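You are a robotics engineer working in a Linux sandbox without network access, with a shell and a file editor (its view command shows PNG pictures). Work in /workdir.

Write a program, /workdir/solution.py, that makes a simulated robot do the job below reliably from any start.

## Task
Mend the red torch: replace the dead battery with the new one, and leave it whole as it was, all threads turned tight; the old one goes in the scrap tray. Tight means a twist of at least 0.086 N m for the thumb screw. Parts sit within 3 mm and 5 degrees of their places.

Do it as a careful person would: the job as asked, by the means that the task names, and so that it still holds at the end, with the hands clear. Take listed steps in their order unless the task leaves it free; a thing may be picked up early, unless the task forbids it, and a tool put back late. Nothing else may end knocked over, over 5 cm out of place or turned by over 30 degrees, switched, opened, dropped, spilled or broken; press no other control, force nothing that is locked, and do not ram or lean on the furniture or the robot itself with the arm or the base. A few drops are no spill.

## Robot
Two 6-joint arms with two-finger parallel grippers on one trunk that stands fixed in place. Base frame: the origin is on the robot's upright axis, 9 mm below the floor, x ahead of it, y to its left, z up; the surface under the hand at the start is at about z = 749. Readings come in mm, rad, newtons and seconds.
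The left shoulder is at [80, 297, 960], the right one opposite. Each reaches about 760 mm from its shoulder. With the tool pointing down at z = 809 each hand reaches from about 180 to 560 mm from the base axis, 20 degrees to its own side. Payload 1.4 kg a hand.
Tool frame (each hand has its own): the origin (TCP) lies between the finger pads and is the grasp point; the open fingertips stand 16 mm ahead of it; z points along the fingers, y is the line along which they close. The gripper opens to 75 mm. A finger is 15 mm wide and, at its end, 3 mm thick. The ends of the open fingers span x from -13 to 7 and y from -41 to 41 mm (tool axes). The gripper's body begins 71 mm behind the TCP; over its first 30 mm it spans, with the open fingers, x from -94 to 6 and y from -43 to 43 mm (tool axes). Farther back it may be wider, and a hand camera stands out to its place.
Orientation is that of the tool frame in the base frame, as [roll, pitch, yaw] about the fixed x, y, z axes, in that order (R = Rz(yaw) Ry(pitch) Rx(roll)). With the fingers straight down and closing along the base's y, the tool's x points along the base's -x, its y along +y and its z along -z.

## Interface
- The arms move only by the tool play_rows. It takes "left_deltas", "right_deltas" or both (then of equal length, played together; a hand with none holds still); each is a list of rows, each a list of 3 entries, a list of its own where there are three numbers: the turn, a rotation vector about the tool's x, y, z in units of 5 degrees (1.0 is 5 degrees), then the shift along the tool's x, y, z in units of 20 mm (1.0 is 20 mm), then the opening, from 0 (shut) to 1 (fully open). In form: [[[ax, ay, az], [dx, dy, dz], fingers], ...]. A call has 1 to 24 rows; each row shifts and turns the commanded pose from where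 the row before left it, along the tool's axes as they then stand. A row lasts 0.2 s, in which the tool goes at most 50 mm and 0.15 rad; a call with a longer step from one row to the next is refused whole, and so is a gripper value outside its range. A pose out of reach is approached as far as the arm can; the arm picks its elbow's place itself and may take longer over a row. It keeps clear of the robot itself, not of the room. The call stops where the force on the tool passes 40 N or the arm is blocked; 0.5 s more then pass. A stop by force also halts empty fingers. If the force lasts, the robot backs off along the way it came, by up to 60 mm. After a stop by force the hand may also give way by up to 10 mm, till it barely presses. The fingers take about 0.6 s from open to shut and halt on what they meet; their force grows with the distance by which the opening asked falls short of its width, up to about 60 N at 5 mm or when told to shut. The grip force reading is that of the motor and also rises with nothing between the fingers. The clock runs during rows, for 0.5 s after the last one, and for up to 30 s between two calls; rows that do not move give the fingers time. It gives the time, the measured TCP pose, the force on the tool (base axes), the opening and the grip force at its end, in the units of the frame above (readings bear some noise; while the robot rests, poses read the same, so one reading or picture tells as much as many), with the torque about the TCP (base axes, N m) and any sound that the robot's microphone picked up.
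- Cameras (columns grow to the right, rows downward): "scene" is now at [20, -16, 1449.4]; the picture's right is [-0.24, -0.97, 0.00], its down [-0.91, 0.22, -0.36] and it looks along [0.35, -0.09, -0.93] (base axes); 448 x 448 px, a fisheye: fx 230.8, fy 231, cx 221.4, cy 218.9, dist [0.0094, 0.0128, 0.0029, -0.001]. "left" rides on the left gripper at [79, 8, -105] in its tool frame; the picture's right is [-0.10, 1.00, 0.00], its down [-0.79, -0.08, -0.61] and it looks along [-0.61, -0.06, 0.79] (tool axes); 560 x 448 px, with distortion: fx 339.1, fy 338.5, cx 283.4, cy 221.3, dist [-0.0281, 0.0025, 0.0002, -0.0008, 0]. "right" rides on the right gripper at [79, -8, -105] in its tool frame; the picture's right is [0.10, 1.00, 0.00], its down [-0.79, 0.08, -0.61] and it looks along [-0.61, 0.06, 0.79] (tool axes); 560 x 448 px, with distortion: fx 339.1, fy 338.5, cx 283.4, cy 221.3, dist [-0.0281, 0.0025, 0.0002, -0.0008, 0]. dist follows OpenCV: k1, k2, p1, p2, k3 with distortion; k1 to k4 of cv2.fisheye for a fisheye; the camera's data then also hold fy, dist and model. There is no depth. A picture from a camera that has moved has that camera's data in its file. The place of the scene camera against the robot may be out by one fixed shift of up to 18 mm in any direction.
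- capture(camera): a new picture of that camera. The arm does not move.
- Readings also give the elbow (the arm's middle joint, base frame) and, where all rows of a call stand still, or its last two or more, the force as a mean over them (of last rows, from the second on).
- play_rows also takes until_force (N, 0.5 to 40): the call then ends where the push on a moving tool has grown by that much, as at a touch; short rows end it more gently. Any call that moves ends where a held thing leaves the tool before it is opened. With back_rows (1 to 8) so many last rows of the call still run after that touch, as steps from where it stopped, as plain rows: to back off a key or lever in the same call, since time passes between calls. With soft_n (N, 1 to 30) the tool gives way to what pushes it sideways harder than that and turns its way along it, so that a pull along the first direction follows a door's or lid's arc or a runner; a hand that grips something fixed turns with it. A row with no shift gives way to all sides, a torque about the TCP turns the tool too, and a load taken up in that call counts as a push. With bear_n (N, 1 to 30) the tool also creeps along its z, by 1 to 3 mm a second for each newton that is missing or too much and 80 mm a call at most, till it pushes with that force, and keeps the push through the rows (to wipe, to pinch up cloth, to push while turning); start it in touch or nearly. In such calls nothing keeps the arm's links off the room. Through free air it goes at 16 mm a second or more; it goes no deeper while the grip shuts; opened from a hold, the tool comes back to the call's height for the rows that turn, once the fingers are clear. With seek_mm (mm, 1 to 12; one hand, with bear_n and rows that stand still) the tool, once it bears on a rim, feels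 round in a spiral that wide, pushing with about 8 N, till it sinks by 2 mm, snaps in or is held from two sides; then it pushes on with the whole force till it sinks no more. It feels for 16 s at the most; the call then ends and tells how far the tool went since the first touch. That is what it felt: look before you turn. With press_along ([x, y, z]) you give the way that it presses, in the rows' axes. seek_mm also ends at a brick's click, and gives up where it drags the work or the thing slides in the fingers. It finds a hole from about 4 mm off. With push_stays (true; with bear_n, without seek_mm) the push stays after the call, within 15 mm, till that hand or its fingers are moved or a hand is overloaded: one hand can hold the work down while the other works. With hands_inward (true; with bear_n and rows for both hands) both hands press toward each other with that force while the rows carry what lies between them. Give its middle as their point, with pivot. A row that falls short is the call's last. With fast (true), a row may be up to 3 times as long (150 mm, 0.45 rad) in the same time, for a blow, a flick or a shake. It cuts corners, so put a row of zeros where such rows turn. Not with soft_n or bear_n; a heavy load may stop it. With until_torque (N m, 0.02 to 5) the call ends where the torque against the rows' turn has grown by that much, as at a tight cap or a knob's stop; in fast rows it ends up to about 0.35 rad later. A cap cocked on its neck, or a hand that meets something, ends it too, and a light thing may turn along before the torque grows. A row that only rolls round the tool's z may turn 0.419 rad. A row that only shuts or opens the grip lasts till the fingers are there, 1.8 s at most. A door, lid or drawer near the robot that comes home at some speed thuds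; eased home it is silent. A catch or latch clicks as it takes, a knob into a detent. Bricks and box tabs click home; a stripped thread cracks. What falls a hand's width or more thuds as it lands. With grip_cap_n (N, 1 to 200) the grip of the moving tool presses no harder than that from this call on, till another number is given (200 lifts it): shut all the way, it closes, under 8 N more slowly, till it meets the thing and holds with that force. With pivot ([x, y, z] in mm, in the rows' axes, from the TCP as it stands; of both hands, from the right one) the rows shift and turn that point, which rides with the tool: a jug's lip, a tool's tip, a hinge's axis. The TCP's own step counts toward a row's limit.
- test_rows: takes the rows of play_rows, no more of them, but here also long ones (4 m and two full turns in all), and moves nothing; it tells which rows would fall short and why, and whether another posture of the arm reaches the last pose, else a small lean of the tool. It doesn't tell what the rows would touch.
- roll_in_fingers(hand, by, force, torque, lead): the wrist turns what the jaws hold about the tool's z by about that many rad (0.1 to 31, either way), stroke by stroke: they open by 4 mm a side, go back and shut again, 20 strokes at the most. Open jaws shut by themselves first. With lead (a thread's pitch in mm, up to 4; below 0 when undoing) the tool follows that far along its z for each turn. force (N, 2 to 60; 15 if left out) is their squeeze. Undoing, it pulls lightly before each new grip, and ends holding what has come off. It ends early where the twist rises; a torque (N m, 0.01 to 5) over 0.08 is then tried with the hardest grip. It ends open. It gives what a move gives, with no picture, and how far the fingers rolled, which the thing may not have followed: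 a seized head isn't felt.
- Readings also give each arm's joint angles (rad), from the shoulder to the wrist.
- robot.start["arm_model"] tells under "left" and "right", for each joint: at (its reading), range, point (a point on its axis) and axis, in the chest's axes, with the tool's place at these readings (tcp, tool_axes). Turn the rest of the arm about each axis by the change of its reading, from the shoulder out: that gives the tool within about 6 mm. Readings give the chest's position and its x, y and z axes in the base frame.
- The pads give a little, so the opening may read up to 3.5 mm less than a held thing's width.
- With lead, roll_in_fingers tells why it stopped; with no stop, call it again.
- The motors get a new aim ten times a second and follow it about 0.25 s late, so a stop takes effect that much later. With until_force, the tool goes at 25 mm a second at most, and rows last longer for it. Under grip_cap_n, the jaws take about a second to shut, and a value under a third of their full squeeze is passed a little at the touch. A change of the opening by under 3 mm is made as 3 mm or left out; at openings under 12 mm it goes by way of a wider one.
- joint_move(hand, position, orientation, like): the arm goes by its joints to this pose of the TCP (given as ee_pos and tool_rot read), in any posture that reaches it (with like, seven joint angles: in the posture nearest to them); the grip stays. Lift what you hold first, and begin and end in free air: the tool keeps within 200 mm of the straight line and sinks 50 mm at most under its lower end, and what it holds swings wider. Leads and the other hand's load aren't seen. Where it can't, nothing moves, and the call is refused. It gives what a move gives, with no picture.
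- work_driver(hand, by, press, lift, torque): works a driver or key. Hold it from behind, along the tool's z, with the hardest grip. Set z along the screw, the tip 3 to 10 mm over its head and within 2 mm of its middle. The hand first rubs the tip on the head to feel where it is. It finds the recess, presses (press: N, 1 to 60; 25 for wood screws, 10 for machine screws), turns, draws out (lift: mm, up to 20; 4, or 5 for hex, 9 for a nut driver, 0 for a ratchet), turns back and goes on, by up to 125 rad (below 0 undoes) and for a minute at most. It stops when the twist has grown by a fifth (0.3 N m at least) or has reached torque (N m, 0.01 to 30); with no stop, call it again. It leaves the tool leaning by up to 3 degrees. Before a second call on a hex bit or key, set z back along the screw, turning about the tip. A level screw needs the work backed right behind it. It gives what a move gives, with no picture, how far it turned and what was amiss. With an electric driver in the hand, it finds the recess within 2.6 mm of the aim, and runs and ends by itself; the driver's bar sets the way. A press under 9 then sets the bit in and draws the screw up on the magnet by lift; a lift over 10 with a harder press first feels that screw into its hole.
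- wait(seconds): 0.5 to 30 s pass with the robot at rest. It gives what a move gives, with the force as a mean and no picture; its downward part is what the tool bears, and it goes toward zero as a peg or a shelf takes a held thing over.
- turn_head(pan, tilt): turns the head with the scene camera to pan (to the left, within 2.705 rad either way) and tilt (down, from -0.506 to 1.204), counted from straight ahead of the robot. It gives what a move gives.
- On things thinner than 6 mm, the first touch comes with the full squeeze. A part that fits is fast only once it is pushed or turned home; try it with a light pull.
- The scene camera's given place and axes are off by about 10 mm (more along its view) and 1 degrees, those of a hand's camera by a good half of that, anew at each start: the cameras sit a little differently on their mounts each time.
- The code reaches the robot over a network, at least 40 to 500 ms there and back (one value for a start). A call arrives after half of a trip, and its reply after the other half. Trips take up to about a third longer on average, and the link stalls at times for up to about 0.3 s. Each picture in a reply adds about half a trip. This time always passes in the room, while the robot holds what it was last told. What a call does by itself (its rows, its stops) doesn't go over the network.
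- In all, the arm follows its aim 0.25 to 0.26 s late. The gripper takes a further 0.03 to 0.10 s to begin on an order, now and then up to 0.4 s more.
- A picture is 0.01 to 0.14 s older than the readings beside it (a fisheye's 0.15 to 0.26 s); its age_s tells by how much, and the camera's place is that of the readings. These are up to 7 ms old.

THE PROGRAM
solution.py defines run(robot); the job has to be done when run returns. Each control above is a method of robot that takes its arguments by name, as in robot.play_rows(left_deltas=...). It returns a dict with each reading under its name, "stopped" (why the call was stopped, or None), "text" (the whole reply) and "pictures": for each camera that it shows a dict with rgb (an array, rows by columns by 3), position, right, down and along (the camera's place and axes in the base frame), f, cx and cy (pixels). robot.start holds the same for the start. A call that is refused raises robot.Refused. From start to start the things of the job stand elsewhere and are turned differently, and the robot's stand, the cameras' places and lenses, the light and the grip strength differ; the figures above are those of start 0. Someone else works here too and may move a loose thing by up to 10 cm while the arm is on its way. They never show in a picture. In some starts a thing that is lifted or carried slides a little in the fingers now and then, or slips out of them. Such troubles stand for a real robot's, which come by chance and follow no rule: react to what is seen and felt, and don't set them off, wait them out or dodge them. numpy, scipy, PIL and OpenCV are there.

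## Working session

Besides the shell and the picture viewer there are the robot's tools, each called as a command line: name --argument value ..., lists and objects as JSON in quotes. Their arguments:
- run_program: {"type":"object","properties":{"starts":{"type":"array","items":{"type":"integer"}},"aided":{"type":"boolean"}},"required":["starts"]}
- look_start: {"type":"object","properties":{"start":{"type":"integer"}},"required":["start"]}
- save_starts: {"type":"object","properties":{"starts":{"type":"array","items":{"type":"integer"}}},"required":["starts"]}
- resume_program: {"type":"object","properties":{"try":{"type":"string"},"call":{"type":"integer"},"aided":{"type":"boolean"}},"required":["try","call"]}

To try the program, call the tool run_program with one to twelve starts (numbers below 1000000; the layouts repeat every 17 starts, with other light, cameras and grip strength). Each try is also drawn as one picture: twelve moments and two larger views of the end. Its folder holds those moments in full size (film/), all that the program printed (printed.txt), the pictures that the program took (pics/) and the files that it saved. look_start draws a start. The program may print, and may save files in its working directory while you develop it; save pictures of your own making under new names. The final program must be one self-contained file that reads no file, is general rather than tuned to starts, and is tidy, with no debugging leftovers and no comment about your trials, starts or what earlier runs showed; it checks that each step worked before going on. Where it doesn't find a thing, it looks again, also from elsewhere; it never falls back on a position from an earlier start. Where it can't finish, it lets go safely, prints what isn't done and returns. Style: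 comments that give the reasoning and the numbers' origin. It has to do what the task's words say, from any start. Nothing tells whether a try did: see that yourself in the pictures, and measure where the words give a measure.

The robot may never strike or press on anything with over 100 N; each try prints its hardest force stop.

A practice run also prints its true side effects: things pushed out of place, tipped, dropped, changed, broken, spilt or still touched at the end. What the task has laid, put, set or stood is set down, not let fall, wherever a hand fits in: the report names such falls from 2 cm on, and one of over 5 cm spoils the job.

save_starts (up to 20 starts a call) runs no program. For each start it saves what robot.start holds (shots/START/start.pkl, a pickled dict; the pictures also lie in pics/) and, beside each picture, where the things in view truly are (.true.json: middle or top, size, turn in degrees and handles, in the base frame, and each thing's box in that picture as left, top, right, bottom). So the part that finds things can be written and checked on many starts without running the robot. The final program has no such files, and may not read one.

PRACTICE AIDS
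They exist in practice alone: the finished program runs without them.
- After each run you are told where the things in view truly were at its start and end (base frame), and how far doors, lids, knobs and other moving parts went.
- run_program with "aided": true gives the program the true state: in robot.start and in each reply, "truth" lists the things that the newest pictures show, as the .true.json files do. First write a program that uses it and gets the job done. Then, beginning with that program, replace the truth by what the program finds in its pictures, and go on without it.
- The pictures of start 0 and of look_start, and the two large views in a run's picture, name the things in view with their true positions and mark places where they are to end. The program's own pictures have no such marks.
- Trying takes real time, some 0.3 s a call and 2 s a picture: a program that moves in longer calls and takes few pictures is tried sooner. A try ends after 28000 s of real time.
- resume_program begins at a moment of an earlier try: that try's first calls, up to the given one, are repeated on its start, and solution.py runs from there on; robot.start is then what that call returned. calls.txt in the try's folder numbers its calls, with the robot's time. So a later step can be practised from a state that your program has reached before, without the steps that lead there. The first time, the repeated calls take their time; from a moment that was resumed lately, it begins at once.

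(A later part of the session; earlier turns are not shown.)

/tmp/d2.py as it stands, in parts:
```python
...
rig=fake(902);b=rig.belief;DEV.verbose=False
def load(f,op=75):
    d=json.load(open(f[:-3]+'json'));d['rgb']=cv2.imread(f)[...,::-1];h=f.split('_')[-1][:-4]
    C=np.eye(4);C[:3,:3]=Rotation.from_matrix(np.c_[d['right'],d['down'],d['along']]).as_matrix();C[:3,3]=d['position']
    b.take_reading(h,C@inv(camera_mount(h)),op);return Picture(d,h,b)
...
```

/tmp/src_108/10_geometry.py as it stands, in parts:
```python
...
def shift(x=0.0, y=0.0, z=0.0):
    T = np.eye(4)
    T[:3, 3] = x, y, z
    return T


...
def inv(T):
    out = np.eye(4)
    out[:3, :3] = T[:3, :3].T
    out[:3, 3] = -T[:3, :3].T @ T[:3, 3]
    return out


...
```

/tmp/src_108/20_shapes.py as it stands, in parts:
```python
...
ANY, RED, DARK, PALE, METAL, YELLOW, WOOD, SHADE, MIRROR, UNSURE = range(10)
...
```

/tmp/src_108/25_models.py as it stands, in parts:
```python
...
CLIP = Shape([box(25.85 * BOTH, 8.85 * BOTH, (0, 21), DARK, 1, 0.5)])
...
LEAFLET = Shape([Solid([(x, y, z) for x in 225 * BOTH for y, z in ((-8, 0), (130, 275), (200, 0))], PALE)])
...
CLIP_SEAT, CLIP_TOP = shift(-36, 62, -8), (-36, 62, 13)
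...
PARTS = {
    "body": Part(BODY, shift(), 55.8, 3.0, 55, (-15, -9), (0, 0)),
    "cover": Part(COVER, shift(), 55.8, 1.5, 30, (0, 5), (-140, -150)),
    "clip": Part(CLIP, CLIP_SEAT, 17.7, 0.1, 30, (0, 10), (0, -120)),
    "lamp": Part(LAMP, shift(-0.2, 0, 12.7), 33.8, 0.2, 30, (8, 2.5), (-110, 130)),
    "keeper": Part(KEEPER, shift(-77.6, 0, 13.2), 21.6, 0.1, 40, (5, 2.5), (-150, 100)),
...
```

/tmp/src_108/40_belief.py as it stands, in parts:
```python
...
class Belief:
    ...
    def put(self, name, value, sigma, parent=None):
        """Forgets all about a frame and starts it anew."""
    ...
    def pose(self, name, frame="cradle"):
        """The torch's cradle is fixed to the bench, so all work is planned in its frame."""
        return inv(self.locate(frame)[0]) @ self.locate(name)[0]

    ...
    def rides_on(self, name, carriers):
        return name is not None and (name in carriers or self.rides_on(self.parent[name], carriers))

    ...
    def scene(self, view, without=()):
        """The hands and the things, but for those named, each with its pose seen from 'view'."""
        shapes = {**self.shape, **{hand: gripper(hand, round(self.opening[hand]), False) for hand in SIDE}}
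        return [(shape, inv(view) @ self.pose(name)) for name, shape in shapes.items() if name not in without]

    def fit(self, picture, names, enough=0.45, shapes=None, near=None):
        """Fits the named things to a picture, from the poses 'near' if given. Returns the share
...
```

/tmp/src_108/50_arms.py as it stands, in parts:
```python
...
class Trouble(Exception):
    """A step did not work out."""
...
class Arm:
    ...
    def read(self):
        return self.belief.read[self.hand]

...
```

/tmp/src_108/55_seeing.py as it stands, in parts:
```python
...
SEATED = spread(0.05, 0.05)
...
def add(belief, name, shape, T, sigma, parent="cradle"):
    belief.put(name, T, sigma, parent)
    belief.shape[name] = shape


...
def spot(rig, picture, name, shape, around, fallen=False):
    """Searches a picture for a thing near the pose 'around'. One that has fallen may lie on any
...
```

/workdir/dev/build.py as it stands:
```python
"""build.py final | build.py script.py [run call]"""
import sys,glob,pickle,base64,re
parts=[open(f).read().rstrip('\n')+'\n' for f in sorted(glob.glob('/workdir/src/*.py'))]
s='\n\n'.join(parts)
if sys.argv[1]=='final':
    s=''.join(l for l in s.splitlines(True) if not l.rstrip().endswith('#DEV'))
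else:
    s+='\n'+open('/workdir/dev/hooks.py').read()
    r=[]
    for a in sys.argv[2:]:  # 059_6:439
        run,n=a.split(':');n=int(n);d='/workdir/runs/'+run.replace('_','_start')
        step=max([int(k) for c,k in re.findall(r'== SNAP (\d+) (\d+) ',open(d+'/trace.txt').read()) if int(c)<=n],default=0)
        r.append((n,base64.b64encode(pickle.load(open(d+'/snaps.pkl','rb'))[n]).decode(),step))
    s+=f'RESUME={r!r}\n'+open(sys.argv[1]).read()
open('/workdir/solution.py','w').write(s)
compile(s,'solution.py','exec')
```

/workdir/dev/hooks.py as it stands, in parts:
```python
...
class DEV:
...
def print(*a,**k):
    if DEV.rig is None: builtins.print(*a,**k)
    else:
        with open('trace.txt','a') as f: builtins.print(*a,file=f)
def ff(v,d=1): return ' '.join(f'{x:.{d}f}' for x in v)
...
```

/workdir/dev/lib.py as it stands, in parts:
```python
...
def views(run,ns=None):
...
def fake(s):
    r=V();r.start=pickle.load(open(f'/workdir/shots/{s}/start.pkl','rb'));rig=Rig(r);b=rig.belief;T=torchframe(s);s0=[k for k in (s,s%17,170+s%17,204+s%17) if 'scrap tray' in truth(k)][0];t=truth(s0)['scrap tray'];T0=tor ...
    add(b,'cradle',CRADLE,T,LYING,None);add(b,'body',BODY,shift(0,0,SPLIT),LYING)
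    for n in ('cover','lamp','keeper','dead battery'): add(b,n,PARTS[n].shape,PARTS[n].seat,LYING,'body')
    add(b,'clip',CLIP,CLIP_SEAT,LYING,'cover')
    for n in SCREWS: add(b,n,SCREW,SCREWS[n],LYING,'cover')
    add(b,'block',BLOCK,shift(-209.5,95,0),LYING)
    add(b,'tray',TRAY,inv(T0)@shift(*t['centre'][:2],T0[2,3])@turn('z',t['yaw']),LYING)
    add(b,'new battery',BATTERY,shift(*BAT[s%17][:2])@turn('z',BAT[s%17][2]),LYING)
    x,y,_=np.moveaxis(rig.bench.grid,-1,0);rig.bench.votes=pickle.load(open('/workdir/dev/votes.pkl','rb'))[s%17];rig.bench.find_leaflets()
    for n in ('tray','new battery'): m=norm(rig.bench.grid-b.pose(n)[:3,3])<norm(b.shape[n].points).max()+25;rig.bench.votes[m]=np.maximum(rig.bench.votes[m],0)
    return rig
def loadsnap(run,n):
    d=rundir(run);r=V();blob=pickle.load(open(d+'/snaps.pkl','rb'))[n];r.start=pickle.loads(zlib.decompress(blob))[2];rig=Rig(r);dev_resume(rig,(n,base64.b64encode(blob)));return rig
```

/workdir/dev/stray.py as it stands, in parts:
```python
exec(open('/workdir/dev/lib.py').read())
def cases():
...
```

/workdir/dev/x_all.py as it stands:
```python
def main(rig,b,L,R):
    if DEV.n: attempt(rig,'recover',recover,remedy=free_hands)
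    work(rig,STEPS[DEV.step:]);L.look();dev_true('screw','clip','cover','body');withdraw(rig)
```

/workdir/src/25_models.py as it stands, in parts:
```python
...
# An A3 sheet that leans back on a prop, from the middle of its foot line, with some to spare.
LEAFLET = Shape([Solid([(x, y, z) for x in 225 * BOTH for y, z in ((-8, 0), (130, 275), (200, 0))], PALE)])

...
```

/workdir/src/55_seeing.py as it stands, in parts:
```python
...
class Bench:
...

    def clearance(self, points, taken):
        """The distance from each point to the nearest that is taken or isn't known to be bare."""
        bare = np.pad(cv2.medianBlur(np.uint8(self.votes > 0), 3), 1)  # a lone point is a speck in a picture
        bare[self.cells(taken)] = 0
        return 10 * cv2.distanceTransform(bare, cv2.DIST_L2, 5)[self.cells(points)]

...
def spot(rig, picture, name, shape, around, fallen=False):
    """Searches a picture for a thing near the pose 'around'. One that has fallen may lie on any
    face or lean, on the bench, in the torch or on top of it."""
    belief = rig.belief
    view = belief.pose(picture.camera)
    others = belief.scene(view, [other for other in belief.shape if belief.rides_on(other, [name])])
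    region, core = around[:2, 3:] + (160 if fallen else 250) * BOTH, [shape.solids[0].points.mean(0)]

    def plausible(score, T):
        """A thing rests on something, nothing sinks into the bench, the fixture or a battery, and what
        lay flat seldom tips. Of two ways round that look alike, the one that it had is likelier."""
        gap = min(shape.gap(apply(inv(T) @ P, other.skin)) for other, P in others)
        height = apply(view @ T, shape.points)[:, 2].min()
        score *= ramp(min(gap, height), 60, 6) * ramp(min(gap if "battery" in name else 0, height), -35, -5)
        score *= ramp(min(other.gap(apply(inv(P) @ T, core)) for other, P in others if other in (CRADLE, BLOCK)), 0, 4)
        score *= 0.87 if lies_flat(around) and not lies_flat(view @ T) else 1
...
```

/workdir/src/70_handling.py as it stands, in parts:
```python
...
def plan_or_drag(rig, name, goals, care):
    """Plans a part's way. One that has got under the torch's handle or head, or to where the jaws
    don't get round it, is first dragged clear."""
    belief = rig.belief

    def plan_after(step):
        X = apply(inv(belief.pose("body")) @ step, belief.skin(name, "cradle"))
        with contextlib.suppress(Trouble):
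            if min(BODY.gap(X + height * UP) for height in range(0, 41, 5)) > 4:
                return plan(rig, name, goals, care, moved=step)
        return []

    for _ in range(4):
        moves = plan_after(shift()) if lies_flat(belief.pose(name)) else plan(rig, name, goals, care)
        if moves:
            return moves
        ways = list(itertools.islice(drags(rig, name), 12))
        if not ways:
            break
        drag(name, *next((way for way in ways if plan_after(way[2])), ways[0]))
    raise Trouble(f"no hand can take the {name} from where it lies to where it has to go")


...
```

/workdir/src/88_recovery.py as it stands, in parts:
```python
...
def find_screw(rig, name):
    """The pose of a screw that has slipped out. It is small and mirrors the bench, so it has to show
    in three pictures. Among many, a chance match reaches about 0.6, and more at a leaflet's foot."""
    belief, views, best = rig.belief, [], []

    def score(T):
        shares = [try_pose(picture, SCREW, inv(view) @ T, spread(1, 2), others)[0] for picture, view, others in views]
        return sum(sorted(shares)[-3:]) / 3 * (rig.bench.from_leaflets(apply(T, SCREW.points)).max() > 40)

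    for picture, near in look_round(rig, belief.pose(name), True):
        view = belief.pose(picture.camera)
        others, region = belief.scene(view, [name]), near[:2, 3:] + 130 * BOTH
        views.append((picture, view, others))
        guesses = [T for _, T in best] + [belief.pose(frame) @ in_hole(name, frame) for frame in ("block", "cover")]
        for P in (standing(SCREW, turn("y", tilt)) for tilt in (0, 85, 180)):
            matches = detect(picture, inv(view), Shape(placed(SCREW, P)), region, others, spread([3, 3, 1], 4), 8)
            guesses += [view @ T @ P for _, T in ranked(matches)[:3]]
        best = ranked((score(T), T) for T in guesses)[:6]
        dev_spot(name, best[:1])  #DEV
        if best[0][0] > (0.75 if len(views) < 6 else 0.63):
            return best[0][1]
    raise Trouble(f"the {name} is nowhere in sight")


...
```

```bash
cd /workdir && cat > /tmp/fp.py <<'E'
exec(open('/workdir/dev/lib.py').read())
DEV.verbose=False
import collections
runs=sorted(glob.glob('/workdir/runs/107_*')+glob.glob('/workdir/runs/103_*')+glob.glob('/workdir/runs/100_*'))[int(sys.argv[1])::2]
N=0;hits=collections.defaultdict(list)
for d in runs:
    run=d.split('/')[-1].replace('start','');S=pickle.load(open(d+'/snaps.pkl','rb'));rig=loadsnap(run,min(S));votes=rig.bench.votes.copy()
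    V_=views(run,range(0,min(S)+1 if '100_' in run else 400))
    V_=[v for v in V_ if v.b.pose(v.h)[2,3]>115 and 'block' in v.b.shape];V_=V_[::max(1,len(V_)//7)]
    for v in V_:
        N+=1;v.b.fit(v.pic,['cradle','block','body','cover','clip'])
        for name in ('lamp','keeper','clip','dead battery'):
            rig.belief.__dict__.update({k:(x.copy() if hasattr(x,'copy') else x) for k,x in v.b.__dict__.items()});rig.bench.votes=votes.copy()
            if name=='clip': rig.belief.shape['clip2']=CLIP;rig.belief.put('clip2',CLIP_SEAT,SEATED,'cover')
            if name=='dead battery' and 'new battery' not in rig.belief.shape: continue
            if spot(rig,v.pic,name,PARTS[name].shape,shift(*PARTS[name].parking)): hits[name].append((run[4:],v.i,ff(rig.belief.pose(name)[:2,3],0)))
builtins.print('##',N,*[f'\n## {k} {len(h)} {h[:14]}'.replace("'",'') for k,h in hits.items()])
E
time (python3 /tmp/fp.py 0 | grep "^##" > /tmp/a0 & python3 /tmp/fp.py 1 | grep "^##" > /tmp/a1; wait; cat /tmp/a0 /tmp/a1)
```

```text
## 69 
## lamp 14 [(179, 11, 116 262), (179, 21, 120 258), (179, 24, 100 243), (220, 6, 60 224), (220, 15, 117 324), (220, 22, 67 220), (820, 16, -14 249), (820, 240, 23 376), (826, 11, 44 310), (831, 16, -101 266), (835, 3, 11 227), (835, 219, -137 367), (835, 390, -36 220), (847, 16, -126 278)] 
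## clip 14 [(179, 16, 96 -18), (179, 18, 240 -173), (179, 21, 70 -27), (220, 4, 93 -17), (220, 6, 62 -29), (220, 20, 109 -4), (826, 7, 13 -244), (826, 20, 251 140), (831, 9, 52 -28), (831, 23, 72 -14), (831, 229, 180 -73), (835, 14, 156 -160), (841, 262, -210 76), (847, 330, 231 60)] 
## keeper 5 [(179, 18, 26 369), (826, 180, -114 366), (831, 23, 89 -15), (835, 323, 78 310), (841, 21, 61 -11)]
## 60 
## clip 18 [(180, 3, 120 -118), (180, 14, -12 -259), (180, 20, 252 140), (180, 22, 190 -83), (673, 3, 195 -71), (673, 4, 245 135), (673, 14, -5 -260), (673, 20, 251 140), (673, 22, 176 -83), (823, 3, 201 -70), (823, 16, -39 -260), (823, 23, 109 -4), (829, 224, 153 -74), (834, 24, 168 -82)] 
## keeper 3 [(673, 4, 77 -12), (673, 7, -78 320), (673, 9, -118 320)] 
## lamp 9 [(673, 16, 61 170), (823, 16, 149 273), (823, 23, 128 172), (823, 194, 125 184), (829, 23, 122 259), (834, 195, 77 403), (838, 212, 42 254), (844, 3, 120 376), (844, 378, 123 259)] 
## dead battery 1 [(838, 250, -58 -264)]
real	4m29.067s
user	8m20.378s
sys	0m2.477s
```

```bash
cd /workdir && PYTHONPATH=. python3 - <<'E'
from dev.ed import *
sub('25',"(130, 275), (200, 0))], PALE)])","(130, 275), (200, 0))], UNSURE)])")
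sub('55','''    def clearance(self, points, taken):''','''    def masks(self, view):
        """The leaflets as seen from 'view', set back by their doubt. Their drawings look like the parts."""
        return [(LEAFLET, inv(view) @ T @ shift(0, 12)) for T in self.leaflets]

    def clearance(self, points, taken):''')
sub('55','''if belief.rides_on(other, [name])])
    region, core''','''if belief.rides_on(other, [name])])
    others += rig.bench.masks(view)
    region, core''')
sub('88',"belief.scene(view, [name]), near","belief.scene(view, [name]) + rig.bench.masks(view), near")
E
sed -i "s/if v.b.pose(v.h)\[2,3\]>115 and 'block' in v.b.shape/if v.b.pose(v.h)[2,3]>115 and 'new battery' in v.b.shape/; s/hits\[name\].append((run\[4:\],v.i,/hits[name].append((run[4:],v.i,round(float(SC[-1]),2),/; s/^N=0;/SC=[];dev_spot=lambda n,m:SC.append(m[0][0])\nN=0;/; s/+glob.glob('\/workdir\/runs\/100_\*')//; s/len(V_)\/\/7/len(V_)\/\/10/" /tmp/fp.py
python3 /tmp/d2.py | grep "##\|spot"
(python3 /tmp/fp.py 0 | grep "^##" > /tmp/a0 & python3 /tmp/fp.py 1 | grep "^##" > /tmp/a1; wait; cat /tmp/a0 /tmp/a1)
```

```text
## /383_left.png 0.83 true 0.0 -17 79 -0 spot True -100 131 -0 0 -0 15
## /385_left.png 0.78 true 0.33 -10 80 1 spot False -100 130 -0 0 0 0
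## /387_left.png 0.85 true 0.99 -16 81 -0 spot True -16 81 -0 0 0 14
## 391_right.png 0.68 true 0.0 -16 81 0 spot False -100 130 0 0 0 0
## 68 
## keeper 3 [(820, 205, 0.81, -26 74), (826, 194, 0.8, -25 73), (847, 282, 0.86, 78 -13)] 
## clip 7 [(831, 229, 0.67, 180 -73), (835, 265, 0.65, -165 15), (841, 223, 0.72, 61 -30), (847, 198, 0.71, 162 -83), (847, 214, 0.62, 185 -84), (847, 259, 0.66, 52 -28), (847, 282, 0.97, 83 -16)]
## 60 
## clip 10 [(823, 216, 0.75, -162 16), (829, 224, 0.7, 153 -74), (829, 247, 0.67, -144 64), (834, 195, 0.62, 49 -29), (834, 212, 0.7, -38 72), (838, 244, 0.63, 48 -31), (838, 287, 0.66, -192 74), (838, 363, 0.66, 51 -28), (838, 388, 0.73, 51 -27), (838, 398, 0.8, 80 -15)] 
## keeper 4 [(834, 212, 0.78, -23 74), (838, 218, 0.78, 60 -22), (838, 398, 0.81, 64 -10), (844, 306, 0.85, -28 80)] 
## dead battery 1 [(838, 398, 0.67, 197 -68)]
```

```bash
cd /workdir && PYTHONPATH=. python3 - <<'E'
from dev.ed import *
sub('70','''    raise Trouble(f"no hand can take the {name} from where it lies''','''    rig.lost.add(name)  # it may have been mistaken, so the next try looks for it anew
    raise Trouble(f"no hand can take the {name} from where it lies''')
E
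python3 dev/build.py dev/x_all.py
```

```text
(no output)
```

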